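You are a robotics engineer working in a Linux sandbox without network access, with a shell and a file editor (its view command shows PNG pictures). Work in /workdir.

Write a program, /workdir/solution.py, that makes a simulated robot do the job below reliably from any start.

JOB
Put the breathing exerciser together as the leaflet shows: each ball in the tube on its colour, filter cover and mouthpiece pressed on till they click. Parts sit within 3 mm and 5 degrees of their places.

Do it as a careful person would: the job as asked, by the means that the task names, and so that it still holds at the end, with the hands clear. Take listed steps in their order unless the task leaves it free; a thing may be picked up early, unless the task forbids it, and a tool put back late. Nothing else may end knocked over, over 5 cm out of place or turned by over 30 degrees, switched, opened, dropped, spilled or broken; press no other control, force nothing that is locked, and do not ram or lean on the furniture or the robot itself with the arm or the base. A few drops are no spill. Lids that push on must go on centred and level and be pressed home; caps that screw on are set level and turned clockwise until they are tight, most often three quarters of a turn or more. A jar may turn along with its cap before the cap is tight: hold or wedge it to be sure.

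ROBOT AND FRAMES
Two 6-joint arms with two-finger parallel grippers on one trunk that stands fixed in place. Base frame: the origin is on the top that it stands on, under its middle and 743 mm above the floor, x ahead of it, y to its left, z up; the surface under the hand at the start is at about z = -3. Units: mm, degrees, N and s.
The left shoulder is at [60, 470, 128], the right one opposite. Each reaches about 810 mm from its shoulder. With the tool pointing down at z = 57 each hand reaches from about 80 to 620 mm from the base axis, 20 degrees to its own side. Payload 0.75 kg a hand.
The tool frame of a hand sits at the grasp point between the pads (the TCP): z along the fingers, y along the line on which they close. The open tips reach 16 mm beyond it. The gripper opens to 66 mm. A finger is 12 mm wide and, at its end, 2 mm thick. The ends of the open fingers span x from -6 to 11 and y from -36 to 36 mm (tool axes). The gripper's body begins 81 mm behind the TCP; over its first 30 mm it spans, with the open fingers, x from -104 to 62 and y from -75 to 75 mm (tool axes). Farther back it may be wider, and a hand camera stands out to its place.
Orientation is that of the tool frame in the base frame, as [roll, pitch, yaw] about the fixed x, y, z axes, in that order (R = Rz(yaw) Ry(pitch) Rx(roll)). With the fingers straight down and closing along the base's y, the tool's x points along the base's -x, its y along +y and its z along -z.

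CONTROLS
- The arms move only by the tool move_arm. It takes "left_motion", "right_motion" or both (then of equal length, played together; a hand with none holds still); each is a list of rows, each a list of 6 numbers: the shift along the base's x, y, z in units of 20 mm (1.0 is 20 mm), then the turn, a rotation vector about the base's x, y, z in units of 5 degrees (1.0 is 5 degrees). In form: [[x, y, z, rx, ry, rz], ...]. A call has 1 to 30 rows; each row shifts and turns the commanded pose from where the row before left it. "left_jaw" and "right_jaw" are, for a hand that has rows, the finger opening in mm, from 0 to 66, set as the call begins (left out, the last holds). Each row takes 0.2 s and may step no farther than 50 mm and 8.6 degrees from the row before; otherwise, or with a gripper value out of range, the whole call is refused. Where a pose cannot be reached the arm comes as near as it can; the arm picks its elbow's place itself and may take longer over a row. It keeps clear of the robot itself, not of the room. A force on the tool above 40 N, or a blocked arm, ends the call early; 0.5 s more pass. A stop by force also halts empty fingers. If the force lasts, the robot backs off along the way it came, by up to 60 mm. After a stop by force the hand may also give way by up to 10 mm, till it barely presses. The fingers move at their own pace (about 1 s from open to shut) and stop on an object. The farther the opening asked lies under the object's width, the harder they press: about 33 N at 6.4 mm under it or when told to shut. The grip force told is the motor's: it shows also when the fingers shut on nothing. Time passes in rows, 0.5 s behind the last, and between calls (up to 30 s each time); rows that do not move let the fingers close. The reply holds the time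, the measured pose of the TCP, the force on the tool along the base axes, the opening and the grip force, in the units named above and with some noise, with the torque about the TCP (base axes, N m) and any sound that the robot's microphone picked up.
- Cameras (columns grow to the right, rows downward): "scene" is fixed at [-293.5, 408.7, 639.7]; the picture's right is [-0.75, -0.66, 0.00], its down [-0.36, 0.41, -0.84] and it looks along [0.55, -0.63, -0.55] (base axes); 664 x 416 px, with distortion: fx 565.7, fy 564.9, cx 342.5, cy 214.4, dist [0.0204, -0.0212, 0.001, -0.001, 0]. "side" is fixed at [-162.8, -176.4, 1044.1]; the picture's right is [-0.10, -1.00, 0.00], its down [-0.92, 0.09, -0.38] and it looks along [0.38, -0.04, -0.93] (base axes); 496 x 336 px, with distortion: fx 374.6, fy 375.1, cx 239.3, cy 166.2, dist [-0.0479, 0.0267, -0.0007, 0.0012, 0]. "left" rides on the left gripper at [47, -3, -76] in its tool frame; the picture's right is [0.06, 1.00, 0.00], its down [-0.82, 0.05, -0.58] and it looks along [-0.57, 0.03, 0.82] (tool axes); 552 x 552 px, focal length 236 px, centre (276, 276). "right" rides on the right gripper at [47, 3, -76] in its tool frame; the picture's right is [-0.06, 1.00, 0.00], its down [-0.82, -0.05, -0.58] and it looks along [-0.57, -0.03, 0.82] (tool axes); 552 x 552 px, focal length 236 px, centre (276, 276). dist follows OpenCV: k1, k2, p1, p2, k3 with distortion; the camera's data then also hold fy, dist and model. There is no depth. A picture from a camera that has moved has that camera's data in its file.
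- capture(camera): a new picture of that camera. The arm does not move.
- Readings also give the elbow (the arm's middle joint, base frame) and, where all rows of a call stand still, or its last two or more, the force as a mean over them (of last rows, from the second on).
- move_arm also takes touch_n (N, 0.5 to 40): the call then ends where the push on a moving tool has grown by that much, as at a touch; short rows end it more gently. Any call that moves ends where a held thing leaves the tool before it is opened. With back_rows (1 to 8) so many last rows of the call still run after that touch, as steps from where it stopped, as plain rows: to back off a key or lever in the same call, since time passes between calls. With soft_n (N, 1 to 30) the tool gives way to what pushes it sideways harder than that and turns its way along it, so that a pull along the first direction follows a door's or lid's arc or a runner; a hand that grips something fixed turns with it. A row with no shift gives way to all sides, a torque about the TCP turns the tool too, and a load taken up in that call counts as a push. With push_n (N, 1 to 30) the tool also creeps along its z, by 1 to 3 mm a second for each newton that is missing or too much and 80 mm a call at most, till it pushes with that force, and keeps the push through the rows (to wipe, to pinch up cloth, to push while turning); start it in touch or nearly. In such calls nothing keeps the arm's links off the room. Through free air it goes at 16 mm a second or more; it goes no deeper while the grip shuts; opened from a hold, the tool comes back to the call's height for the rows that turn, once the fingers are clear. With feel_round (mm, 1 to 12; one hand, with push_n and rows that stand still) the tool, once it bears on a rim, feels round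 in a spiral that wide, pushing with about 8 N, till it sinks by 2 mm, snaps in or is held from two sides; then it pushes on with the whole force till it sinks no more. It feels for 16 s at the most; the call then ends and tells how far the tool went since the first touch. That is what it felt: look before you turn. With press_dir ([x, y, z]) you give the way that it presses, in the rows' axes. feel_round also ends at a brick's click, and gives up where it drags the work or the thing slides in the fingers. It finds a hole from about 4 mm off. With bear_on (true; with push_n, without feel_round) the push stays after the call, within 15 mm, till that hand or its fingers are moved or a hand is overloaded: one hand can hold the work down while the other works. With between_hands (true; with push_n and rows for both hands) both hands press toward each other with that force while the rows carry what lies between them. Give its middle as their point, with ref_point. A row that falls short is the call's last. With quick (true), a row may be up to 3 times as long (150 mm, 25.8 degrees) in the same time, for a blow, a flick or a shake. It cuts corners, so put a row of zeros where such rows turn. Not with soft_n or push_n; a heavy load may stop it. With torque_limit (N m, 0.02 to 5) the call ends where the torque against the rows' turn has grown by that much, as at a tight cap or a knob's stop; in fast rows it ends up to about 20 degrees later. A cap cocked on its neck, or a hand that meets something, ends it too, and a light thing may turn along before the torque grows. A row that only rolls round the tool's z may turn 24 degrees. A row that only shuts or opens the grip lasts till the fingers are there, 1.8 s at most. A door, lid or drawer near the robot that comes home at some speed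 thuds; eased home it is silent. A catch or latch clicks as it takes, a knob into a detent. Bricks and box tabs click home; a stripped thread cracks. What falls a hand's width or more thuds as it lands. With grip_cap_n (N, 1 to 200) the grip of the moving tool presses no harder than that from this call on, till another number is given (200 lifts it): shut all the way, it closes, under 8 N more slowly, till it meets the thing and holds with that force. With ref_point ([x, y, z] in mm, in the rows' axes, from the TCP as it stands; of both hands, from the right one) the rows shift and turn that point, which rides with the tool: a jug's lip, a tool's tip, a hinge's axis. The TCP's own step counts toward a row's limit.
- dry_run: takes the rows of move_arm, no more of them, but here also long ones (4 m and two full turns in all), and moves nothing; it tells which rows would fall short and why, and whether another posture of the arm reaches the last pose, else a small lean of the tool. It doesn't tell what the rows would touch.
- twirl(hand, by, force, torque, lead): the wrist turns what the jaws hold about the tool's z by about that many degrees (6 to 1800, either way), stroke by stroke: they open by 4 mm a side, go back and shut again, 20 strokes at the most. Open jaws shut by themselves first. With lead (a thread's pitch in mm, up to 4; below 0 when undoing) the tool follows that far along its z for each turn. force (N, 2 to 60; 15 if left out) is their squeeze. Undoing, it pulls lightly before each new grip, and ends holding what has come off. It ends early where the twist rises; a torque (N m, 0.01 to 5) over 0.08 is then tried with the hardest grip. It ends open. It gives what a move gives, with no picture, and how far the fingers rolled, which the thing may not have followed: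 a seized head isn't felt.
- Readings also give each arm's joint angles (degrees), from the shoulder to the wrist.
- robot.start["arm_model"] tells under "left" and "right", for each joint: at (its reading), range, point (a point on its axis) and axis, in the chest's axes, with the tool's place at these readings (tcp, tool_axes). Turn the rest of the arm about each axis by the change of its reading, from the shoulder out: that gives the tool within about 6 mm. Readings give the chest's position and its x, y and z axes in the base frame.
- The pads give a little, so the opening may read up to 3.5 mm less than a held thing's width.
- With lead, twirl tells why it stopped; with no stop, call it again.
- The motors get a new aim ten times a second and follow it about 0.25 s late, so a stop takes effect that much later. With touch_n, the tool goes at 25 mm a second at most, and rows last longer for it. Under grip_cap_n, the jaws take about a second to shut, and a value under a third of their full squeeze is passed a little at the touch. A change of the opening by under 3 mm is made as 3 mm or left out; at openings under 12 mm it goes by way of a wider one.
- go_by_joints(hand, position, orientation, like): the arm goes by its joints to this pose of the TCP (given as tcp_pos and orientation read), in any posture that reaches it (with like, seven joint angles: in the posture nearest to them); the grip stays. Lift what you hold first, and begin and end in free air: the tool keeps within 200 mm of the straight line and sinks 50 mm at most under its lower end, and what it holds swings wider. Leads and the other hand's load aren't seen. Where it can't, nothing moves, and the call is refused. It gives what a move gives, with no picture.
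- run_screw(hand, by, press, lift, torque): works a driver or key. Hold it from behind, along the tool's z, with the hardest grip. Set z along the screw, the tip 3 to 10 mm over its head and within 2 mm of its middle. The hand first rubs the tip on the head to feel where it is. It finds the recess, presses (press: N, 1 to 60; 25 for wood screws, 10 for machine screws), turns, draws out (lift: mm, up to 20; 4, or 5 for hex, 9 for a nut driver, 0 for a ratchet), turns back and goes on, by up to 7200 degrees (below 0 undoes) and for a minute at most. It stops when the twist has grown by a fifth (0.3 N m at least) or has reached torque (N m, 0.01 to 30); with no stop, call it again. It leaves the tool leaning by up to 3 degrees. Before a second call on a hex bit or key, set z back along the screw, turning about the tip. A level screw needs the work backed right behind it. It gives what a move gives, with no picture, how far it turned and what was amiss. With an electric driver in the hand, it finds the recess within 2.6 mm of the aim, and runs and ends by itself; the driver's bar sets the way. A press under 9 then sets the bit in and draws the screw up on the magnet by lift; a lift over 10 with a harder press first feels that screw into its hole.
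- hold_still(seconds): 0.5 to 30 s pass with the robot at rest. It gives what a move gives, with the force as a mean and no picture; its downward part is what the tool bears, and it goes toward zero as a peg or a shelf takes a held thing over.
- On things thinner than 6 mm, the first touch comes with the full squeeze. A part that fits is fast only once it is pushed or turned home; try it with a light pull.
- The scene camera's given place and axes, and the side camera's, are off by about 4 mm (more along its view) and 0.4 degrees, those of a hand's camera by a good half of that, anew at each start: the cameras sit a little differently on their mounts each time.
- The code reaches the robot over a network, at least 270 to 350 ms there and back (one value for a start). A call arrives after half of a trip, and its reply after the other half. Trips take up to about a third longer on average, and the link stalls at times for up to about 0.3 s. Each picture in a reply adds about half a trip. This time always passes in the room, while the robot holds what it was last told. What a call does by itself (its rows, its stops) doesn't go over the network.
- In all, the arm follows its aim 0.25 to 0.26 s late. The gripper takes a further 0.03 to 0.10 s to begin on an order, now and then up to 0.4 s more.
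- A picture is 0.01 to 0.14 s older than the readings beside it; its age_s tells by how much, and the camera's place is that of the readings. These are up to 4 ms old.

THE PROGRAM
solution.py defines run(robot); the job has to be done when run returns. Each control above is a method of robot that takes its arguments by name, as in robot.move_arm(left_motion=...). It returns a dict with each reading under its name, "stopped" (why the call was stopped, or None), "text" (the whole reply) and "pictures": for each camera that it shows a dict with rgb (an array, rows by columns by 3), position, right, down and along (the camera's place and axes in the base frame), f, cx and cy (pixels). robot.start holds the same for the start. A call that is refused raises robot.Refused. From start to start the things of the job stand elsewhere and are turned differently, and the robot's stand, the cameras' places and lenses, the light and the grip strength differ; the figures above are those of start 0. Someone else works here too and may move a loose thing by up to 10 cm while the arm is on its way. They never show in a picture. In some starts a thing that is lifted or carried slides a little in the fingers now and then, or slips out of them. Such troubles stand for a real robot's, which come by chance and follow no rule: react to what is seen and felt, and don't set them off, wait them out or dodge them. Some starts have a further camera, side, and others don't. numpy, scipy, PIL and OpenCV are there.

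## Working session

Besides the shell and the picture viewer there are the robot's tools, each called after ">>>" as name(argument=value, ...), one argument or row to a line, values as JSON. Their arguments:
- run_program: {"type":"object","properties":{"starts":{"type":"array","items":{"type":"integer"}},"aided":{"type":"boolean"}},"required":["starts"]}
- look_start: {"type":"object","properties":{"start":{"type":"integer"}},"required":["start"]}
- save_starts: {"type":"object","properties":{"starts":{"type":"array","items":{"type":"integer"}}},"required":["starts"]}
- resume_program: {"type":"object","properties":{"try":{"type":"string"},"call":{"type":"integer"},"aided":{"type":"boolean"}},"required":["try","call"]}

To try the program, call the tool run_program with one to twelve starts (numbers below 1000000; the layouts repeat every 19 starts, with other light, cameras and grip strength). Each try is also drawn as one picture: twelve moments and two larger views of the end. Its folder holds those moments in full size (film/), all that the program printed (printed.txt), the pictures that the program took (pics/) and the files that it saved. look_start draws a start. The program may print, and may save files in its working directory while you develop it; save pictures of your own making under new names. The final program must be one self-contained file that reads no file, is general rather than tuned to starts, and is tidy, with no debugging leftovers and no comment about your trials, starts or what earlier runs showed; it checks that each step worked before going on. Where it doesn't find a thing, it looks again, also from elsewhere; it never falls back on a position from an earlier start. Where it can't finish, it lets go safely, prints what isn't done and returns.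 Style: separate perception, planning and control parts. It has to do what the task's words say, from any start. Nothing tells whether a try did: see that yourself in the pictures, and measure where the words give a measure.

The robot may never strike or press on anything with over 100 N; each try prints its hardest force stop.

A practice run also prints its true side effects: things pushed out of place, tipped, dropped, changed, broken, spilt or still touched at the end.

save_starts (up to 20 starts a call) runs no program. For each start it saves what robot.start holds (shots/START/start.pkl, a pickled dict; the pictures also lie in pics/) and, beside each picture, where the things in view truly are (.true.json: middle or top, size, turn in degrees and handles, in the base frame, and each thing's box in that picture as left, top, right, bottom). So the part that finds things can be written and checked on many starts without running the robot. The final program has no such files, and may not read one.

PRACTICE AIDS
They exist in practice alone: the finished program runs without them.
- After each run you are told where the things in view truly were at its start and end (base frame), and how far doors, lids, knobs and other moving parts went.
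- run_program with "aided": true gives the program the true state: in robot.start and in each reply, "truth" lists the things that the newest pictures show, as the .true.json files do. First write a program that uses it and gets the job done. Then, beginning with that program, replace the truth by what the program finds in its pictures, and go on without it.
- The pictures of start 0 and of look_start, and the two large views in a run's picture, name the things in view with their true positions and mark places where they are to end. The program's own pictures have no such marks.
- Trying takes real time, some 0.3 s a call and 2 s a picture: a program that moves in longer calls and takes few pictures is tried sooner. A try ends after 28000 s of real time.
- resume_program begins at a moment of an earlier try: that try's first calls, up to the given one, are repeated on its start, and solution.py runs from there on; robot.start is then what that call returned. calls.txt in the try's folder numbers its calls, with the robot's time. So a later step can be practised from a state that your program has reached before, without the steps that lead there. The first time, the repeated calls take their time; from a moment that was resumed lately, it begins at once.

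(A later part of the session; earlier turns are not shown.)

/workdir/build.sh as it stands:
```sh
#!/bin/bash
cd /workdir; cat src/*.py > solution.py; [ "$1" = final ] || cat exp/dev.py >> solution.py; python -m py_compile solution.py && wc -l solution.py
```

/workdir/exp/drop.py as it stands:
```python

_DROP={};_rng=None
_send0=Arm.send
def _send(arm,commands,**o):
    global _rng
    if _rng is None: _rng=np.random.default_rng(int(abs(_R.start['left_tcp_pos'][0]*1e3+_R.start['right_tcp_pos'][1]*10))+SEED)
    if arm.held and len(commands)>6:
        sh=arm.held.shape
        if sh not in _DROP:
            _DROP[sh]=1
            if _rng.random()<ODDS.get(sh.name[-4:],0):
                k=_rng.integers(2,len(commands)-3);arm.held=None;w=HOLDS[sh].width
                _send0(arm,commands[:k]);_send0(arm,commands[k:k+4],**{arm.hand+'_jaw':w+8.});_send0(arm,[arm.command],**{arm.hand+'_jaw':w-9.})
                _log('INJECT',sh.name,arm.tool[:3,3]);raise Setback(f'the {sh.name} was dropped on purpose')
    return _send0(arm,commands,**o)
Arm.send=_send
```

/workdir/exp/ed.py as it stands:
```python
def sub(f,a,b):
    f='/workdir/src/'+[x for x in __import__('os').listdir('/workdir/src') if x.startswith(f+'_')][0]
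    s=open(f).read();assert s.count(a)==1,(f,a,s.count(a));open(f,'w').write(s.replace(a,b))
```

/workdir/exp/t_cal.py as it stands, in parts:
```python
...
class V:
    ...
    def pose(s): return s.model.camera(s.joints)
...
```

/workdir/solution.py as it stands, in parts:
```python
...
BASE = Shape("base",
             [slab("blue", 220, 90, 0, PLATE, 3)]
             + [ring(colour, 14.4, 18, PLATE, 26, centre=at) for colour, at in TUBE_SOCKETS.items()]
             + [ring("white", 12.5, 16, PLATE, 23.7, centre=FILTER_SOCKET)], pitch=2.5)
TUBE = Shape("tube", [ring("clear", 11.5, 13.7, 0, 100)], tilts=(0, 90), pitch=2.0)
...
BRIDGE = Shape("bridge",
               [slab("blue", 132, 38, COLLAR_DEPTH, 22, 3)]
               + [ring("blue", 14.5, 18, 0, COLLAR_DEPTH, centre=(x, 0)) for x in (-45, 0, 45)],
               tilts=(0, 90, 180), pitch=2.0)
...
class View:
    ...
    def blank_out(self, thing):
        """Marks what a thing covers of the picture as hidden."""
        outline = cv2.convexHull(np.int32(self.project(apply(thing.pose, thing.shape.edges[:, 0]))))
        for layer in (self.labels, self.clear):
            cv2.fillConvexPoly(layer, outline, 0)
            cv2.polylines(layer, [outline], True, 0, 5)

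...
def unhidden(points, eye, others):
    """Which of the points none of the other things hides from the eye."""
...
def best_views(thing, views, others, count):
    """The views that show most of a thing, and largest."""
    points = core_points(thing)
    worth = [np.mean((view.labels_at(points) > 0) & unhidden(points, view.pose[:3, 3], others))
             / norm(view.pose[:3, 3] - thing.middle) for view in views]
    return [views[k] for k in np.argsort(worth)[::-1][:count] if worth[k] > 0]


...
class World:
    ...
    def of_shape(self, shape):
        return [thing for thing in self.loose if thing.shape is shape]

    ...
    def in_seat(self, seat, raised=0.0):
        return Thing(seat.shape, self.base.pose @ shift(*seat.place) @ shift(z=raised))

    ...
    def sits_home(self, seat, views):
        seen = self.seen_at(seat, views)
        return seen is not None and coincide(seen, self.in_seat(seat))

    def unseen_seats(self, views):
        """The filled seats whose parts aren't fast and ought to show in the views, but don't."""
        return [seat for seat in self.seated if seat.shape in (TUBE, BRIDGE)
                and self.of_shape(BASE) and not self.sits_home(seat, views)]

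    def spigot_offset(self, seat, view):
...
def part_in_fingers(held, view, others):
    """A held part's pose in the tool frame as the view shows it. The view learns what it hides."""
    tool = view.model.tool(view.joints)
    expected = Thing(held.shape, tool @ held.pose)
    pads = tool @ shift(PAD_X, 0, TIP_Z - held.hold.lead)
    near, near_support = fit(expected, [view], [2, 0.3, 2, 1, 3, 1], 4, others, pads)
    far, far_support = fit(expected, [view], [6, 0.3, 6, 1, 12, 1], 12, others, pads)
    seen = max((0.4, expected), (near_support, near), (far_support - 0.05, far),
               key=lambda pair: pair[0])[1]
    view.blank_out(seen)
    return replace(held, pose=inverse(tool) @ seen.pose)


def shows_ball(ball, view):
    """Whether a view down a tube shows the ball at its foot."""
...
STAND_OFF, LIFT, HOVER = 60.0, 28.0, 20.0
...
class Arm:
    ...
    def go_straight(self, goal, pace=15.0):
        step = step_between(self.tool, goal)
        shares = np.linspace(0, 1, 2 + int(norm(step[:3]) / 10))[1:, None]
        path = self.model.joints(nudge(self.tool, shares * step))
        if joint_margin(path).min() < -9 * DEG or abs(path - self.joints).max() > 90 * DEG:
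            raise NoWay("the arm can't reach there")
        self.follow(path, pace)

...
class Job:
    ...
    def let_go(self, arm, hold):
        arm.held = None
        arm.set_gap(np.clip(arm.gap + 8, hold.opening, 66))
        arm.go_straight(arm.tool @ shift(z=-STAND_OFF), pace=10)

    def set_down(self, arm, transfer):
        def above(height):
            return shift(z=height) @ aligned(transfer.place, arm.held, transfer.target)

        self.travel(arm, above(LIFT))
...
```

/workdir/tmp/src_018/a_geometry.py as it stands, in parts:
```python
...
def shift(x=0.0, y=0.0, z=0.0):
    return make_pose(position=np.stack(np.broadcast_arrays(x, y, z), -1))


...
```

View /workdir/tmp/a.png

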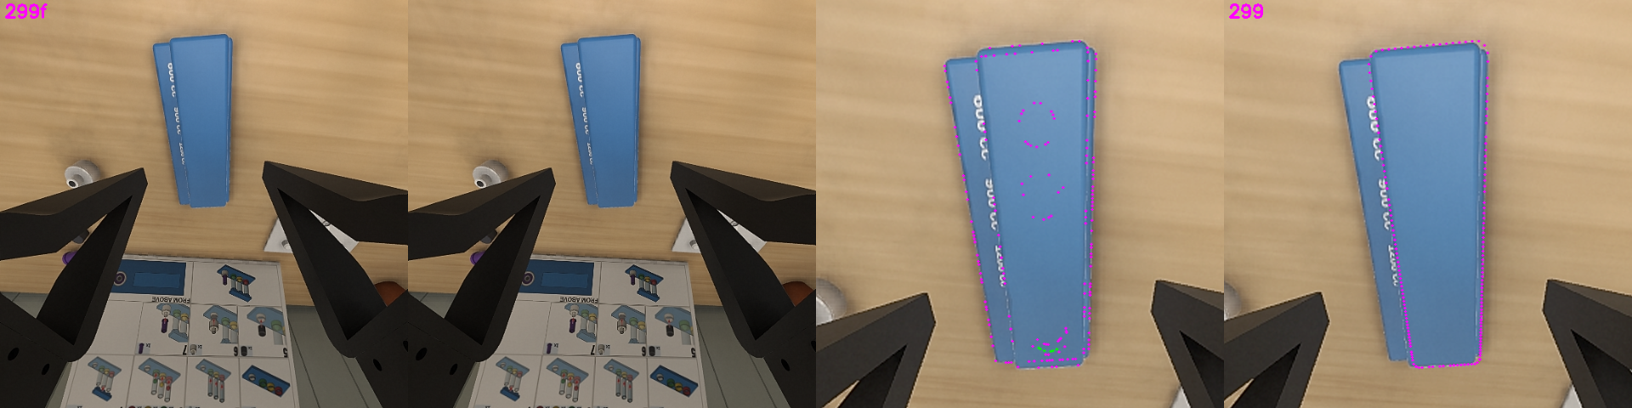

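```bash
cd /workdir; awk '/PICK tube/{n++} n==3' runs/019_start1909/dev.txt | head -75 | cut -c1-140
```

```text
[123   230] PICK tube right cost 1.2 [197.7 176.8  49.8] -> [393.8 -61.1  61.8] tilt 30 30 held [46.2  0.  81.6]
[124   235]   travel right [193.7 146.2 145.5] err [-3.2 -1.9  1.1 -0.1  0.   0.1] 0.0s
[125   236]   gap 43.0 42.8 0.0
[126   236]   fit tube  [196.9 177.8  49.8] d [-0.8  1.  -0. ] [ 0.   0.  -8.9] 0.70
[128   238]   fit tube  [196.9 177.8  49.7] d [-0.1 -0.  -0.1] [  0.    0.  -23.9] 0.69
[134   245]   home_in 6 [ 0.8 -0.9  0.1  0.1 -0.  -0.2]
[135   247]   gap 19 26.5 32.4
[137   249]   fit tube held [197.6 179.3  82.7] d [-0.7  0.2  0. ] [0.7 0.9 0.1] 0.72
[138   254]   travel right [ 378.2 -169.6  150.5] err [-2.  -2.  -2.6 -0.2  0.3  0. ] 0.3s
[139   254]   fit tube held [ 377.3 -171.3  104.7] d [-0.2 -0.2  0.1] [-0.2 -0.2  0.1] 0.77
[140   258]   travel right [365.3  34.9 149.6] err [ 1.4  1.8 -0.4 -0.1 -0.  -0. ] 0.4s
[141   258]   fit tube held [368.9  36.7 105.7] d [ 1.3 -0.5 -0.2] [-0.4 -0.9 -0. ] 0.70
[141   258]   fit exerciser  [363.1 -61.3  55.6] d [ 0.2  0.5 -0.1] [0.1 0.  0.2] 0.73
[142   261]   travel right [393.2 -60.4 139.5] err [-0.9 -1.9  0.9 -0.   0.3 -0.2] 0.0s
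[144   263]   fit tube held [397.9 -60.1  84.3] d [ 2.5  1.1 -0.8] [ 0.7 -1.1  0. ] 0.75
[155   275]   home_in 11 [ 0.  -0.5  0.7 -0.3 -0.1  0. ]
[156   276]     sink/press 0 [395.  -58.8  27.4] F [-1.1 -1.9  1.8] gap 26.5
[157   277]     sink/press 0 [394.3 -59.3  26.1] F [-0.4 -1.9  1. ] gap 26.5
[158   278]     sink/press 0 [393.9 -60.1  26. ] F [-1.5 -1.9  0.9] gap 26.5
[159   279]     sink/press 0 [393.8 -60.4  25. ] F [-1.4 -2.   0.4] gap 26.5
[160   280]     sink/press 0 [393.8 -60.3  25.1] F [-0.6 -1.4  4.3] gap 26.5
[161   282]     sink/press 0 [394.  -60.2  25.1] F [-1.6 -2.5  4.3] gap 26.5
[162   283]     sink/press 0 [394.5 -59.8  24.9] F [-0.7 -0.8  5.1] gap 26.5
[163   284]     sink/press 0 [396.  -58.9  24.6] F [0.7 1.8 8.8] gap 26.5
[165   285]   fit tube held [393.4 -59.   76.2] d [-2.6 -0.6  0.5] [-1.   3.   0.1] 0.77
[166   288]   PUSH tube on yellow False short 35.0 [-2.6  3.3] 11
[167   290]   travel right [ 376.7 -169.7  150.8] err [ 2.1 -0.3  1.  -0.1  0.2  0. ] 0.0s
[168   290]   fit tube held [ 378.6 -171.   107.9] d [-2.6 -0.8  0.7] [-0.5  1.5  0.1] 0.73
[169   294]   travel right [320.6  22.3 150.8] err [ 0.3 -0.7  0.6 -0.4 -0.  -0.1] 0.4s
[170   294]   fit tube held [321.   20.8 108. ] d [ 0.3 -0.6 -0.1] [-0.7 -0.   0.1] 0.66
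[170   294]   fit tube held [321.7  20.9 108.4] d [ 0.9 -0.5  0.3] [-0.2 -1.4 -0. ] 0.65
[170   294]   fit exerciser  [363.3 -61.5  55.6] d [ 0.3 -0.1 -0. ] [ 0.  -0.1 -0.1] 0.73
[171   297]   travel right [393.3 -60.8 139.2] err [-1.8  0.5  0.5  0.5  0.2 -0.2] 0.0s
[173   299]   fit tube held [398.8 -60.2  84.2] d [ 3.   1.2 -0.7] [ 1.  -1.7  0. ] 0.74
[173   299]   fit tube held [395.9 -61.1  86.5] d [0.  0.3 1.6] [-5.1 18.2 -0.1] 0.74
[179   306]   home_in 6 [ 0.2  0.4  0.3  0.4 -0.2  0. ]
[180   307]     sink/press 0 [394.  -61.5  26.4] F [-2.8 -4.3 -0.7] gap 26.5
[181   308]     sink/press 0 [394.1 -61.6  25.3] F [-3.7 -5.8  1.2] gap 26.5
[182   309]     sink/press 0 [394.1 -61.6  25.3] F [-2.8 -4.5  2.2] gap 26.5
[183   310]     sink/press 0 [394.9 -60.8  25.1] F [-3. -4.  4.] gap 26.5
[184   311]     sink/press 0 [395.9 -60.2  25.2] F [-0.8 -2.2  6. ] gap 26.5
[185   312]     sink/press 0 [396.1 -59.9  25.1] F [-1.1 -4.9  5.2] gap 26.5
[186   313]     sink/press 0 [396.2 -59.9  25.1] F [-1.3 -3.2  6.8] gap 26.5
[187   314]     sink/press 0 [396.3 -59.4  24.7] F [-1.7 -4.5  8.8] gap 26.5
[189   316]   fit tube held [394.3 -59.9  75.3] d [-2.4 -0.4  0.3] [-0.6  2.3  0.1] 0.76
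[189   316]   fit tube held [397.8 -59.5  77.1] d [ 1.1 -0.   2.2] [ 0.2 -3.1  0. ] 0.69
[190   318]   PUSH tube on yellow False short 30.9 [-4.6 -3. ] 11
[191   321]   travel right [ 327.9 -158.6  151.3] err [-0.4  0.3 -0.2  0.1  0.2 -0. ] 0.1s
[192   321]   fit tube held [ 327.8 -158.9  108.4] d [-2.5 -1.   1.2] [-0.8  0.3 -0. ] 0.73
[193   324]   travel right [322.   22.  150.6] err [ 1.1 -2.9 -0.7 -0.1 -0.  -0.2] 0.1s
[194   324]   fit tube held [324.5  19.3 107. ] d [ 0.9 -0.2 -0.5] [-0.3  0.3  0.1] 0.69
[194   324]   fit exerciser  [363.1 -61.4  55.8] d [-0.2  0.1  0.2] [ 0.  -0.1 -0.1] 0.75
[195   328]   travel right [394.1 -60.9 139.3] err [ 0.7  2.4  0.7 -0.2 -0.  -0.1] 0.0s
[197   329]   fit tube held [396.  -59.1  87.4] d [ 1.2  1.  -0. ] [ 0.9 -1.2 -0. ] 0.69
[197   329]   fit tube held [397.7 -58.9  86.6] d [ 2.8  1.2 -0.8] [ 0.2  1.6 -0. ] 0.62
[202   335]   home_in 5 [ 0.2 -0.6 -0.3 -0.1 -0.1  0.3]
[203   336]     sink/press 0 [395.8 -60.2  25.7] F [-4.4 -5.3 -1. ] gap 26.5
[204   337]     sink/press 0 [395.1 -59.3  24.5] F [-0.6 -1.2  1.2] gap 26.5
[205   338]     sink/press 0 [395.5 -59.7  23.8] F [0.  0.8 2.6] gap 26.5
[206   339]     sink/press 0 [395.8 -59.6  22.7] F [0.8 1.7 1.5] gap 26.5
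[207   340]     sink/press 0 [395.8 -59.8  21.2] F [3.2 3.8 1.9] gap 26.5
[208   341]     sink/press 0 [395.6 -59.6  19.9] F [0.6 1.6 1.8] gap 26.5
[209   342]     sink/press 0 [395.5 -59.9  17.4] F [1.1 3.1 2.7] gap 26.5
[210   343]     sink/press 0 [394.8 -60.4  14. ] F [-0.7 -0.7  2.2] gap 26.5
[211   344]     sink/press 0 [394.6 -60.5  12.9] F [1.8 0.6 2.1] gap 26.5
[212   346]     sink/press 0 [395.2 -60.1  12.7] F [-2.5 -2.7  6.7] gap 26.5
[213   347]     sink/press 0 [396.2 -59.5  12.9] F [-2.2  0.7  9.2] gap 26.5
[215   348]   fit tube held [398.  -59.4  62.3] d [ 1.9  0.2 -0.6] [ 0.1 -0.6 -0. ] 0.78
[215   348]   fit tube held [398.6 -59.1  62.2] d [ 2.5  0.5 -0.7] [ 0.3 -0.9 -0. ] 0.77
[215   348]   PUSH tube on yellow True short 0.2 [4.5 1.3] 13
[217   351]   gap 43.0 43.5 0.0
[219   353]   fit exerciser  [362.6 -61.7  55.8] d [-0.5 -0.3 -0.1] [ 0. -0. -0.] 0.84
[219   353]   fit tube  [392.5 -61.7  63.2] d [-1.1 -0.7  1.2] [-0.2 -0.5  0. ] 0.75
[219   353]   SEEN tube on yellow [-0.6 -0.9  1.2 -0.2 -0.5  0. ]
[219   353]   HOME tube on yellow True
```

```bash
cd /workdir; cat exp/v.py; python exp/v.py 019_start1909 141 144 173
```

```text
# show fits: v.py run call_indices...
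exec(open('/workdir/exp/off.py').read())
SHAPES={x.name:x for x in [*INVENTORY,MAST,PEDESTAL,STAND,PLANT,LEAFLET]}
SEATS={x.name:x for st in STEPS for x in st}
def shp(n): return assembly(tuple(SEATS[k] for k in n.get('seated',list(SEATS)[:3]))) if n['shape']=='exerciser' else SHAPES[n['shape']]
if __name__=='__main__':
  ims=[]
  for arg in sys.argv[1:]:
    if '_' in arg: views,models,tr,notes=load(arg);V={v.index:v for v in views};continue
    i=int(arg.rstrip('fz'))
    if not arg.endswith('z'): ims.append(cv2.resize(V[i].rgb,(480,480)))
    if not arg.endswith('f'):
      for n in notes:
        if i in n['views'] and n['reach']!=12: ims.append(overlay(Thing(shp(n),n['p1']),V[i],[Thing(SHAPES[a],b) for a,b in n['others']]))
    cv2.putText(ims[-1],arg,(5,20),0,.7,(255,0,255),2)
  mont(ims,'/workdir/tmp/a.png',4,0.85)
```

View /workdir/tmp/a.png

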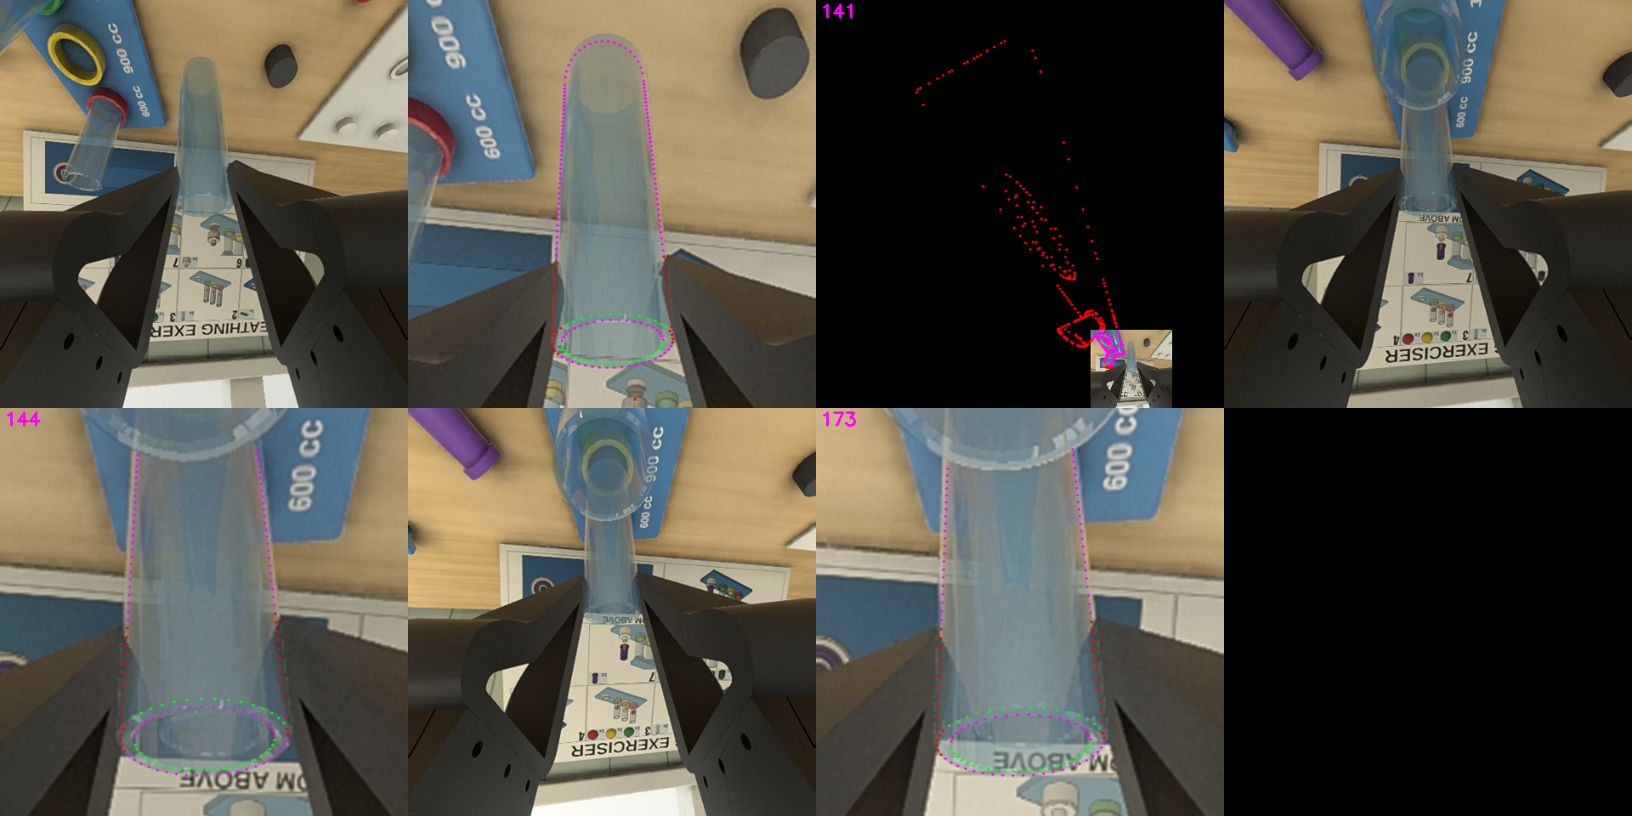

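```bash
cd /workdir; python - <<'E'
exec(open('exp/ed.py').read())
sub('h','''               key=lambda pair: pair[0])[1]
    view.blank_out(seen)
''','''               key=lambda pair: pair[0])[1]
    tubes = [other for other in others if other.shape is TUBE]
    if held.shape is TUBE and not unhidden(expected.pose[None, :3, 3], view.pose[:3, 3], tubes)[0]:
        seen = expected
    view.blank_out(seen)
''')
sub('h','''    """A held part's pose in the tool frame as the view shows it. The view learns what it hides."""
''','''    """A held part's pose in the tool frame as the view shows it. The view learns what it hides.

    A tube whose foot is behind another tube can't be made out, and keeps its pose.
    """
''')
sub('h','''        return [seat for seat in self.seated if seat.shape in (TUBE, BRIDGE)
                and self.of_shape(BASE) and not self.sits_home(seat, views)]
''','''        return [seat for seat in self.seated if seat.shape in (TUBE, BRIDGE) and self.of_shape(BASE)
                and best_views(self.in_seat(seat), views, [], 1)
                and not self.sits_home(seat, views)]
''')
sub('k','''        arm.go_straight(arm.tool @ shift(z=-STAND_OFF), pace=10)

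''','''        try:
            arm.go_straight(arm.tool @ shift(z=-STAND_OFF), pace=10)
        except NoWay:
            arm.go_straight(shift(z=STAND_OFF) @ arm.tool, pace=10)

''')
E
awk 'length>100' src/*.py; ./build.sh; cat exp/drop.py >> solution.py; echo "SEED=0;ODDS=dict(tube=.4,ball=.2,idge=.4,lter=.4,over=.4,iece=.4)" >> solution.py; python -c "import solution"; sed -n 1,60p src/a_geometry.py
```

```text
2349 solution.py
"""Puts the breathing exerciser together.

Sections: geometry, arm model, shapes, perception, planning, control and the job itself.
Lengths are in mm and angles in radians; a pose is a 4 x 4 matrix in the base frame.
"""
import itertools
from contextlib import suppress
from dataclasses import dataclass, replace
from functools import cache, cached_property

import cv2
import numpy as np
from scipy import ndimage, sparse
from scipy.optimize import nnls
from scipy.sparse.csgraph import connected_components, dijkstra
from scipy.spatial.transform import Rotation

# ======================================================================================
# Geometry
# ======================================================================================

DEG = np.pi / 180
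X, Y, Z = range(3)
UP = np.array([0.0, 0.0, 1.0])


def norm(v):
    return np.linalg.norm(v, axis=-1)


def unit(v):
    return v / (norm(v)[..., None] + 1e-12)


def make_pose(rotation=np.eye(3), position=np.zeros(3)):
    rotation, position = np.asarray(rotation), np.asarray(position)
    pose = np.zeros(np.broadcast_shapes(rotation.shape[:-2], position.shape[:-1]) + (4, 4))
    pose[..., :3, :3], pose[..., :3, 3], pose[..., 3, 3] = rotation, position, 1
    return pose


def shift(x=0.0, y=0.0, z=0.0):
    return make_pose(position=np.stack(np.broadcast_arrays(x, y, z), -1))


def turn(axis, angle):
    i, j = (axis + 1) % 3, (axis + 2) % 3
    pose = np.tile(np.eye(4), np.shape(angle) + (1, 1))
    pose[..., i, i] = pose[..., j, j] = np.cos(angle)
    pose[..., j, i], pose[..., i, j] = np.sin(angle), -np.sin(angle)
    return pose


def inverse(pose):
    back = np.swapaxes(pose[..., :3, :3], -1, -2)
    return make_pose(back, -(back @ pose[..., :3, 3:])[..., 0])


def apply(pose, points):
    """Points (n, 3) under one pose, or under each of a stack of poses."""
```

>>> run_program(
  starts=[3800,3801,3804,3807,3808,3809,3810,3811,3813,3815],
  aided=true,
)

```text
start 3800: the program ran to its end; ended at 2366 s after 1248 calls; force stops 9, the hardest at 48 N; side effects: none; picture: runs/020_start3800/film.png
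truly, at the start (base frame, mm): exerciser base middle [132.0, -222.0, 5.0], turned 131.0 degrees; clear tube middle [210.0, 105.0, 42.0], turned -156.0 degrees; red ball middle [332.0, -147.0, 2.0], turned -120.0 degrees; clear tube middle [381.0, -153.0, 6.0], turned 3.0 degrees; yellow ball middle [182.0, -21.0, 2.0], turned 44.0 degrees; clear tube middle [313.0, 77.0, 42.0], turned -33.0 degrees; green ball middle [501.0, 13.0, 2.0], turned -59.0 degrees; top bridge middle [219.0, -582.0, 3.0], turned -84.0 degrees; filter middle [274.0, -82.0, 4.0], turned -135.0 degrees; filter cover middle [304.0, -381.0, 14.0], turned 62.0 degrees; mouthpiece middle [341.0, -196.0, 5.0], turned 35.0 degrees; exerciser leaflet middle [544.0, -262.0, 124.0], turned -102.0 degrees; pot of basil middle [659.0, 262.0, 117.0], turned -90.0 degrees
truly, at the end (base frame, mm): exerciser base middle [132.0, -223.0, 5.0], turned 132.0 degrees; clear tube middle [116.0, -217.0, 54.0], turned -153.0 degrees; red ball middle [176.0, -284.0, 14.0], turned -107.0 degrees; clear tube middle [146.0, -250.0, 54.0], turned 172.0 degrees; yellow ball middle [147.0, -251.0, 14.0], turned 110.0 degrees; clear tube middle [177.0, -284.0, 54.0], turned -20.0 degrees; green ball middle [116.0, -217.0, 14.0], turned 60.0 degrees; top bridge middle [146.0, -250.0, 105.0], turned 133.0 degrees; filter middle [75.0, -171.0, 16.0], turned 44.0 degrees; filter cover middle [240.0, -55.0, 11.0], turned -118.0 degrees; mouthpiece middle [341.0, -196.0, 5.0], turned 35.0 degrees; exerciser leaflet middle [544.0, -262.0, 124.0], turned -102.0 degrees
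Looking again: the filter was dropped on purpose.
Looking again: the filter cover was dropped on purpose.
Looking again: the filter cover isn't where it was.
Looking again: the filter cover isn't where it was.
Looking again: the filter cover isn't where it was.
Looking again: the filter cover isn't where it was.
Looking again: the filter cover isn't where it was.
Looking again: the filter cover isn't where it was.
Looking again: the filter cover isn't where it was.
Looking again: the filter cover isn't where it was.
Looking again: the filter cover isn't where it was.
Looking again: the filter cover isn't where it was.
Looking again: the fingers missed the bridge.
Looking again: the fingers missed the bridge.
Looking again: the tube isn't where it was.
Looking again: the tube isn't where it was.
Looking again: the fingers missed the tube.
Looking again: the fingers missed the tube.
Looking again: the fingers missed the tube.
Looking again: the fingers missed the tube.
Looking again: the fingers missed the tube.
Looking again: the fingers missed the tube.
Looking again: the fingers missed the tube.
Looking again: the fingers missed the tube.
Looking again: the fingers missed the tube.
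Looking again: the fingers missed the tube.
Looking again: the fingers missed the tube.
Looking again: the fingers missed the tube.
Not done: the tube on green isn't in its place; the green ball isn't in its place; the bridge isn't in its place; the filter cover isn't in its place; the mouthpiece isn't in its place.

start 3801: the program ran to its end; ended at 862 s after 569 calls; force stops 0; side effects: none; picture: runs/020_start3801/film.png
truly, at the start (base frame, mm): exerciser base middle [254.0, -63.0, 8.0], turned -19.0 degrees; clear tube middle [254.0, 370.0, 45.0], turned -140.0 degrees; red ball middle [232.0, 156.0, 5.0], turned -46.0 degrees; clear tube middle [306.0, 283.0, 45.0], turned -60.0 degrees; yellow ball middle [372.0, 71.0, 5.0], turned 158.0 degrees; clear tube middle [230.0, 262.0, 45.0], turned 172.0 degrees; green ball middle [410.0, 14.0, 5.0], turned 54.0 degrees; top bridge middle [466.0, -92.0, 6.0], turned -145.0 degrees; filter middle [390.0, -223.0, 7.0], turned 136.0 degrees; filter cover middle [256.0, -257.0, 17.0], turned 135.0 degrees; mouthpiece middle [317.0, -362.0, 8.0], turned 61.0 degrees; drying board middle [471.0, 295.0, 6.0], turned -93.0 degrees; exerciser leaflet middle [657.0, 36.0, 128.0], turned -93.0 degrees
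truly, at the end (base frame, mm): exerciser base middle [253.0, -61.0, 8.0], turned -20.0 degrees; clear tube middle [270.0, -59.0, 57.0], turned -170.0 degrees; red ball middle [184.0, -28.0, 17.0], turned -22.0 degrees; clear tube middle [185.0, -28.0, 57.0], turned -102.0 degrees; yellow ball middle [227.0, -42.0, 17.0], turned 173.0 degrees; clear tube middle [228.0, -43.0, 57.0], turned -107.0 degrees; green ball middle [269.0, -60.0, 17.0], turned -42.0 degrees; top bridge middle [228.0, -44.0, 108.0], turned 160.0 degrees; filter middle [329.0, -81.0, 19.0], turned -110.0 degrees; filter cover middle [329.0, -81.0, 30.0], turned -76.0 degrees; mouthpiece middle [329.0, -80.0, 61.0], turned 160.0 degrees; drying board middle [471.0, 295.0, 6.0], turned -93.0 degrees
Looking again: the tube was dropped on purpose.
Looking again: the green ball was dropped on purpose.
Looking again: the mouthpiece was dropped on purpose.
The exerciser is put together.

start 3804: the program ran to its end; ended at 768 s after 495 calls; force stops 0; side effects: none; picture: runs/020_start3804/film.png
truly, at the start (base frame, mm): exerciser base middle [385.0, -65.0, 8.0], turned -96.0 degrees; clear tube middle [274.0, 14.0, 45.0], turned 1.0 degrees; red ball middle [531.0, 5.0, 5.0], turned 149.0 degrees; clear tube middle [502.0, -73.0, 45.0], turned -23.0 degrees; yellow ball middle [370.0, 179.0, 5.0], turned 155.0 degrees; clear tube middle [371.0, 93.0, 45.0], turned -68.0 degrees; green ball middle [636.0, 152.0, 5.0], turned 46.0 degrees; top bridge middle [522.0, -450.0, 6.0], turned 58.0 degrees; filter middle [460.0, -144.0, 7.0], turned -123.0 degrees; filter cover middle [331.0, -275.0, 17.0], turned -90.0 degrees; mouthpiece middle [222.0, -145.0, 9.0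], turned -169.0 degrees; drying board middle [491.0, 176.0, 6.0], turned -95.0 degrees; exerciser leaflet middle [667.0, -90.0, 128.0], turned -95.0 degrees
truly, at the end (base frame, mm): exerciser base middle [382.0, -66.0, 8.0], turned -97.0 degrees; clear tube middle [388.0, -81.0, 57.0], turned -7.0 degrees; red ball middle [399.0, 7.0, 17.0], turned 125.0 degrees; clear tube middle [394.0, -36.0, 57.0], turned 15.0 degrees; yellow ball middle [394.0, -37.0, 17.0], turned 116.0 degrees; clear tube middle [400.0, 8.0, 57.0], turned -65.0 degrees; green ball middle [389.0, -81.0, 17.0], turned 37.0 degrees; top bridge middle [394.0, -36.0, 108.0], turned 83.0 degrees; filter middle [381.0, -143.0, 19.0], turned -147.0 degrees; filter cover middle [381.0, -144.0, 30.0], turned -3.0 degrees; mouthpiece middle [381.0, -143.0, 62.0], turned -97.0 degrees
The exerciser is put together.

start 3807: the program ran to its end; ended at 859 s after 546 calls; force stops 0; side effects: none; picture: runs/020_start3807/film.png
truly, at the start (base frame, mm): exerciser base middle [218.0, -42.0, 5.0], turned -168.0 degrees; clear tube middle [254.0, 230.0, 50.0], turned -81.0 degrees; clear tube middle [431.0, 295.0, 42.0], turned -130.0 degrees; yellow ball middle [368.0, 106.0, 2.0], turned 176.0 degrees; clear tube middle [368.0, -25.0, 42.0], turned -60.0 degrees; green ball middle [346.0, 49.0, 2.0], turned 27.0 degrees; top bridge middle [234.0, -460.0, 3.0], turned -3.0 degrees; filter middle [345.0, -242.0, 4.0], turned -35.0 degrees; filter cover middle [474.0, -297.0, 14.0], turned 105.0 degrees; mouthpiece middle [448.0, -227.0, 5.0], turned -97.0 degrees; drying board middle [256.0, 233.0, 3.0], turned -83.0 degrees; exerciser leaflet middle [564.0,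 0.0, 125.0], turned -79.0 degrees
truly, at the end (base frame, mm): exerciser base middle [217.0, -45.0, 5.0], turned -167.0 degrees; clear tube middle [293.0, -36.0, 54.0], turned -111.0 degrees; red ball middle [292.0, -36.0, 14.0], turned 5.0 degrees; clear tube middle [205.0, -56.0, 54.0], turned 169.0 degrees; yellow ball middle [248.0, -46.0, 14.0], turned -157.0 degrees; clear tube middle [248.0, -46.0, 54.0], turned 92.0 degrees; green ball middle [205.0, -55.0, 14.0], turned -35.0 degrees; top bridge middle [249.0, -46.0, 105.0], turned 13.0 degrees; filter middle [143.0, -70.0, 16.0], turned -64.0 degrees; filter cover middle [143.0, -71.0, 26.0], turned 45.0 degrees; mouthpiece middle [143.0, -71.0, 58.0], turned -20.0 degrees; pot of basil middle [476.0, 525.0, 117.0], turned -67.0 degrees; drying board middle [256.0, 233.0, 3.0], turned -83.0 degrees
Looking again: the tube was dropped on purpose.
Looking again: the bridge was dropped on purpose.
Looking again: the mouthpiece was dropped on purpose.
The exerciser is put together.

start 3808: the program ran to its end; ended at 868 s after 552 calls; force stops 0; side effects: none; picture: runs/020_start3808/film.png
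truly, at the start (base frame, mm): exerciser base middle [245.0, -44.0, 8.0], turned 83.0 degrees; clear tube middle [407.0, 268.0, 53.0], turned -42.0 degrees; red ball middle [172.0, 251.0, 5.0], turned 53.0 degrees; clear tube middle [425.0, 34.0, 8.0], turned -180.0 degrees; yellow ball middle [365.0, -184.0, 5.0], turned -15.0 degrees; clear tube middle [397.0, -16.0, 45.0], turned -11.0 degrees; green ball middle [403.0, 322.0, 5.0], turned 66.0 degrees; top bridge middle [194.0, -348.0, 6.0], turned 103.0 degrees; filter middle [445.0, -256.0, 7.0], turned -123.0 degrees; filter cover middle [580.0, -287.0, 17.0], turned 140.0 degrees; mouthpiece middle [389.0, -68.0, 8.0], turned -174.0 degrees; drying board middle [443.0, 185.0, 6.0], turned -92.0 degrees; exerciser leaflet middle [626.0, -25.0, 128.0], turned -91.0 degrees
truly, at the end (base frame, mm): exerciser base middle [246.0, -44.0, 8.0], turned 83.0 degrees; clear tube middle [240.0, -28.0, 57.0], turned -86.0 degrees; clear tube middle [234.0, -72.0, 57.0], turned 23.0 degrees; yellow ball middle [234.0, -73.0, 17.0], turned 97.0 degrees; clear tube middle [229.0, -117.0, 57.0], turned 10.0 degrees; green ball middle [239.0, -29.0, 17.0], turned 55.0 degrees; top bridge middle [234.0, -72.0, 108.0], turned -97.0 degrees; filter middle [247.0, 34.0, 19.0], turned 56.0 degrees; filter cover middle [247.0, 35.0, 29.0], turned -45.0 degrees; mouthpiece middle [247.0, 34.0, 61.0], turned 60.0 degrees
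Looking again: the yellow ball was dropped on purpose.
Looking again: the filter was dropped on purpose.
The exerciser is put together.

start 3809: the program ran to its end; ended at 837 s after 572 calls; force stops 0; side effects: none; picture: runs/020_start3809/film.png
truly, at the start (base frame, mm): exerciser base middle [358.0, -60.0, 7.0], turned -163.0 degrees; clear tube middle [193.0, 178.0, 44.0], turned -179.0 degrees; red ball middle [303.0, 138.0, 4.0], turned 176.0 degrees; clear tube middle [88.0, 199.0, 44.0], turned 151.0 degrees; yellow ball middle [165.0, -48.0, 4.0], turned -46.0 degrees; clear tube middle [119.0, 30.0, 44.0], turned -66.0 degrees; green ball middle [250.0, 31.0, 4.0], turned -95.0 degrees; top bridge middle [483.0, -312.0, 5.0], turned 71.0 degrees; filter middle [360.0, 110.0, 6.0], turned -59.0 degrees; filter cover middle [320.0, -198.0, 16.0], turned 86.0 degrees; mouthpiece middle [391.0, -161.0, 8.0], turned -142.0 degrees; drying board middle [362.0, 284.0, 5.0], turned -85.0 degrees; exerciser leaflet middle [581.0, 51.0, 127.0], turned -85.0 degrees
truly, at the end (base frame, mm): exerciser base middle [357.0, -60.0, 7.0], turned -163.0 degrees; clear tube middle [389.0, -59.0, 56.0], turned 123.0 degrees; red ball middle [433.0, -45.0, 16.0], turned -170.0 degrees; clear tube middle [432.0, -46.0, 56.0], turned 158.0 degrees; yellow ball middle [389.0, -60.0, 16.0], turned -106.0 degrees; clear tube middle [345.0, -72.0, 56.0], turned -64.0 degrees; green ball middle [344.0, -73.0, 16.0], turned -155.0 degrees; top bridge middle [389.0, -59.0, 107.0], turned 17.0 degrees; filter middle [285.0, -90.0, 18.0], turned -47.0 degrees; filter cover middle [285.0, -90.0, 29.0], turned 77.0 degrees; mouthpiece middle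 [285.0, -90.0, 61.0], turned 174.0 degrees; drying board middle [362.0, 284.0, 5.0], turned -85.0 degrees; pot of basil middle [538.0, 589.0, 119.0], turned -73.0 degrees
Looking again: the filter cover was dropped on purpose.
The exerciser is put together.

start 3810: the program ran to its end; ended at 757 s after 463 calls; force stops 0; side effects: none; picture: runs/020_start3810/film.png
truly, at the start (base frame, mm): exerciser base middle [227.0, -48.0, 8.0], turned -88.0 degrees; clear tube middle [171.0, 254.0, 45.0], turned 114.0 degrees; red ball middle [225.0, 384.0, 5.0], turned 128.0 degrees; clear tube middle [412.0, 411.0, 45.0], turned 112.0 degrees; yellow ball middle [359.0, 35.0, 5.0], turned -44.0 degrees; clear tube middle [282.0, 75.0, 9.0], turned -177.0 degrees; green ball middle [431.0, 308.0, 5.0], turned -180.0 degrees; top bridge middle [172.0, -343.0, 6.0], turned -180.0 degrees; filter middle [420.0, -293.0, 7.0], turned 140.0 degrees; filter cover middle [324.0, -262.0, 17.0], turned -41.0 degrees; mouthpiece middle [403.0, -225.0, 8.0], turned 162.0 degrees; drying board middle [347.0, 236.0, 6.0], turned -88.0 degrees; exerciser leaflet middle [548.0, -19.0, 127.0], turned -89.0 degrees
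truly, at the end (base frame, mm): exerciser base middle [227.0, -48.0, 8.0], turned -88.0 degrees; clear tube middle [233.0, 28.0, 57.0], turned 97.0 degrees; red ball middle [232.0, 28.0, 17.0], turned 37.0 degrees; clear tube middle [235.0, -62.0, 57.0], turned 58.0 degrees; yellow ball middle [234.0, -19.0, 17.0], turned -86.0 degrees; clear tube middle [234.0, -17.0, 57.0], turned -13.0 degrees; green ball middle [234.0, -61.0, 17.0], turned 90.0 degrees; top bridge middle [234.0, -17.0, 108.0], turned 92.0 degrees; filter middle [237.0, -125.0, 19.0], turned 152.0 degrees; filter cover middle [237.0, -125.0, 29.0], turned 94.0 degrees; mouthpiece middle [237.0, -125.0, 61.0], turned -59.0 degrees; pot of basil middle [538.0, 532.0, 120.0], turned -76.0 degrees; drying board middle [347.0, 236.0, 6.0], turned -88.0 degrees
Looking again: the filter cover was dropped on purpose.
The exerciser is put together.

start 3811: the program ran to its end; ended at 767 s after 500 calls; force stops 0; side effects: none; picture: runs/020_start3811/film.png
truly, at the start (base frame, mm): exerciser base middle [272.0, -34.0, 10.0], turned -75.0 degrees; clear tube middle [288.0, 380.0, 47.0], turned -34.0 degrees; red ball middle [228.0, 139.0, 7.0], turned -160.0 degrees; clear tube middle [435.0, 308.0, 11.0], turned 104.0 degrees; yellow ball middle [142.0, -129.0, 7.0], turned 134.0 degrees; clear tube middle [157.0, 53.0, 47.0], turned -116.0 degrees; green ball middle [79.0, 88.0, 7.0], turned -170.0 degrees; top bridge middle [265.0, -202.0, 8.0], turned 9.0 degrees; filter middle [411.0, 11.0, 9.0], turned -79.0 degrees; filter cover middle [398.0, -95.0, 19.0], turned 64.0 degrees; mouthpiece middle [336.0, -344.0, 10.0], turned 141.0 degrees; exerciser leaflet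 middle [544.0, 22.0, 129.0], turned -80.0 degrees; drying board middle [310.0, 228.0, 8.0], turned -76.0 degrees
truly, at the end (base frame, mm): exerciser base middle [272.0, -36.0, 10.0], turned -75.0 degrees; clear tube middle [284.0, -48.0, 59.0], turned -74.0 degrees; red ball middle [262.0, 38.0, 19.0], turned 170.0 degrees; clear tube middle [273.0, -5.0, 59.0], turned -58.0 degrees; yellow ball middle [273.0, -4.0, 19.0], turned 172.0 degrees; clear tube middle [262.0, 39.0, 59.0], turned -104.0 degrees; green ball middle [283.0, -49.0, 19.0], turned -22.0 degrees; top bridge middle [273.0, -5.0, 110.0], turned 105.0 degrees; filter middle [300.0, -109.0, 21.0], turned 0.0 degrees; filter cover middle [300.0, -109.0, 31.0], turned 63.0 degrees; mouthpiece middle [300.0, -109.0, 63.0], turned -44.0 degrees; pot of basil middle [448.0, 553.0, 122.0], turned -68.0 degrees; drying board middle [310.0, 228.0, 8.0], turned -76.0 degrees
Looking again: the green ball was dropped on purpose.
Looking again: the filter isn't where it was.
Looking again: the mouthpiece was dropped on purpose.
The exerciser is put together.

start 3813: the program ran to its end; ended at 1005 s after 597 calls; force stops 0; side effects: none; picture: runs/020_start3813/film.png
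truly, at the start (base frame, mm): exerciser base middle [258.0, -107.0, 7.0], turned 149.0 degrees; clear tube middle [386.0, 41.0, 7.0], turned 165.0 degrees; red ball middle [520.0, 342.0, 4.0], turned 111.0 degrees; clear tube middle [451.0, 27.0, 44.0], turned 44.0 degrees; yellow ball middle [505.0, 63.0, 4.0], turned 71.0 degrees; clear tube middle [240.0, 85.0, 44.0], turned -26.0 degrees; green ball middle [340.0, 153.0, 4.0], turned 124.0 degrees; top bridge middle [419.0, -285.0, 5.0], turned 5.0 degrees; filter middle [446.0, -331.0, 6.0], turned 102.0 degrees; filter cover middle [457.0, -114.0, 16.0], turned -99.0 degrees; mouthpiece middle [389.0, -480.0, 7.0], turned 158.0 degrees; drying board middle [440.0, 199.0, 5.0], turned -85.0 degrees; exerciser leaflet middle [655.0, -59.0, 127.0], turned -87.0 degrees
truly, at the end (base frame, mm): exerciser base middle [258.0, -106.0, 7.0], turned 149.0 degrees; clear tube middle [280.0, -128.0, 56.0], turned 165.0 degrees; red ball middle [318.0, -152.0, 16.0], turned 54.0 degrees; clear tube middle [241.0, -105.0, 56.0], turned 13.0 degrees; yellow ball middle [281.0, -129.0, 16.0], turned 75.0 degrees; clear tube middle [318.0, -151.0, 56.0], turned -58.0 degrees; green ball middle [242.0, -104.0, 16.0], turned 62.0 degrees; top bridge middle [280.0, -128.0, 107.0], turned -30.0 degrees; filter cover middle [187.0, -73.0, 28.0], turned -83.0 degrees; mouthpiece middle [187.0, -73.0, 60.0], turned -152.0 degrees; pot of basil middle [616.0, 504.0, 119.0], turned -73.0 degrees; drying board middle [440.0, 199.0, 5.0], turned -85.0 degrees
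Looking again: the red ball was dropped on purpose.
Looking again: the filter was dropped on purpose.
Looking again: the filter cover was dropped on purpose.
The exerciser is put together.

start 3815: the program ran to its end; ended at 996 s after 589 calls; force stops 0; side effects: none; picture: runs/020_start3815/film.png
truly, at the start (base frame, mm): exerciser base middle [217.0, -51.0, 12.0], turned -149.0 degrees; clear tube middle [545.0, 157.0, 49.0], turned 61.0 degrees; red ball middle [366.0, -228.0, 9.0], turned -22.0 degrees; clear tube middle [237.0, 110.0, 49.0], turned -49.0 degrees; yellow ball middle [423.0, -21.0, 9.0], turned 159.0 degrees; clear tube middle [399.0, 267.0, 49.0], turned -82.0 degrees; green ball middle [539.0, 209.0, 9.0], turned -34.0 degrees; top bridge middle [379.0, -439.0, 10.0], turned -113.0 degrees; filter middle [369.0, -122.0, 11.0], turned -153.0 degrees; filter cover middle [113.0, -290.0, 21.0], turned -152.0 degrees; mouthpiece middle [268.0, -203.0, 13.0], turned 87.0 degrees; drying board middle [411.0, 114.0, 10.0], turned -88.0 degrees; exerciser leaflet middle [617.0, -130.0, 132.0], turned -88.0 degrees
truly, at the end (base frame, mm): exerciser base middle [217.0, -53.0, 12.0], turned -149.0 degrees; clear tube middle [208.0, -67.0, 61.0], turned 27.0 degrees; red ball middle [285.0, -21.0, 21.0], turned -38.0 degrees; clear tube middle [246.0, -44.0, 61.0], turned 45.0 degrees; yellow ball middle [246.0, -45.0, 21.0], turned 106.0 degrees; clear tube middle [285.0, -21.0, 61.0], turned -113.0 degrees; green ball middle [208.0, -67.0, 21.0], turned -124.0 degrees; top bridge middle [247.0, -44.0, 112.0], turned -149.0 degrees; filter middle [154.0, -99.0, 23.0], turned -179.0 degrees; filter cover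 middle [154.0, -100.0, 34.0], turned -43.0 degrees; mouthpiece middle [155.0, -100.0, 65.0], turned 104.0 degrees; pot of basil middle [603.0, 409.0, 124.0], turned -76.0 degrees
Looking again: the tube was dropped on purpose.
Looking again: the mouthpiece was dropped on purpose.
The exerciser is put together.
```

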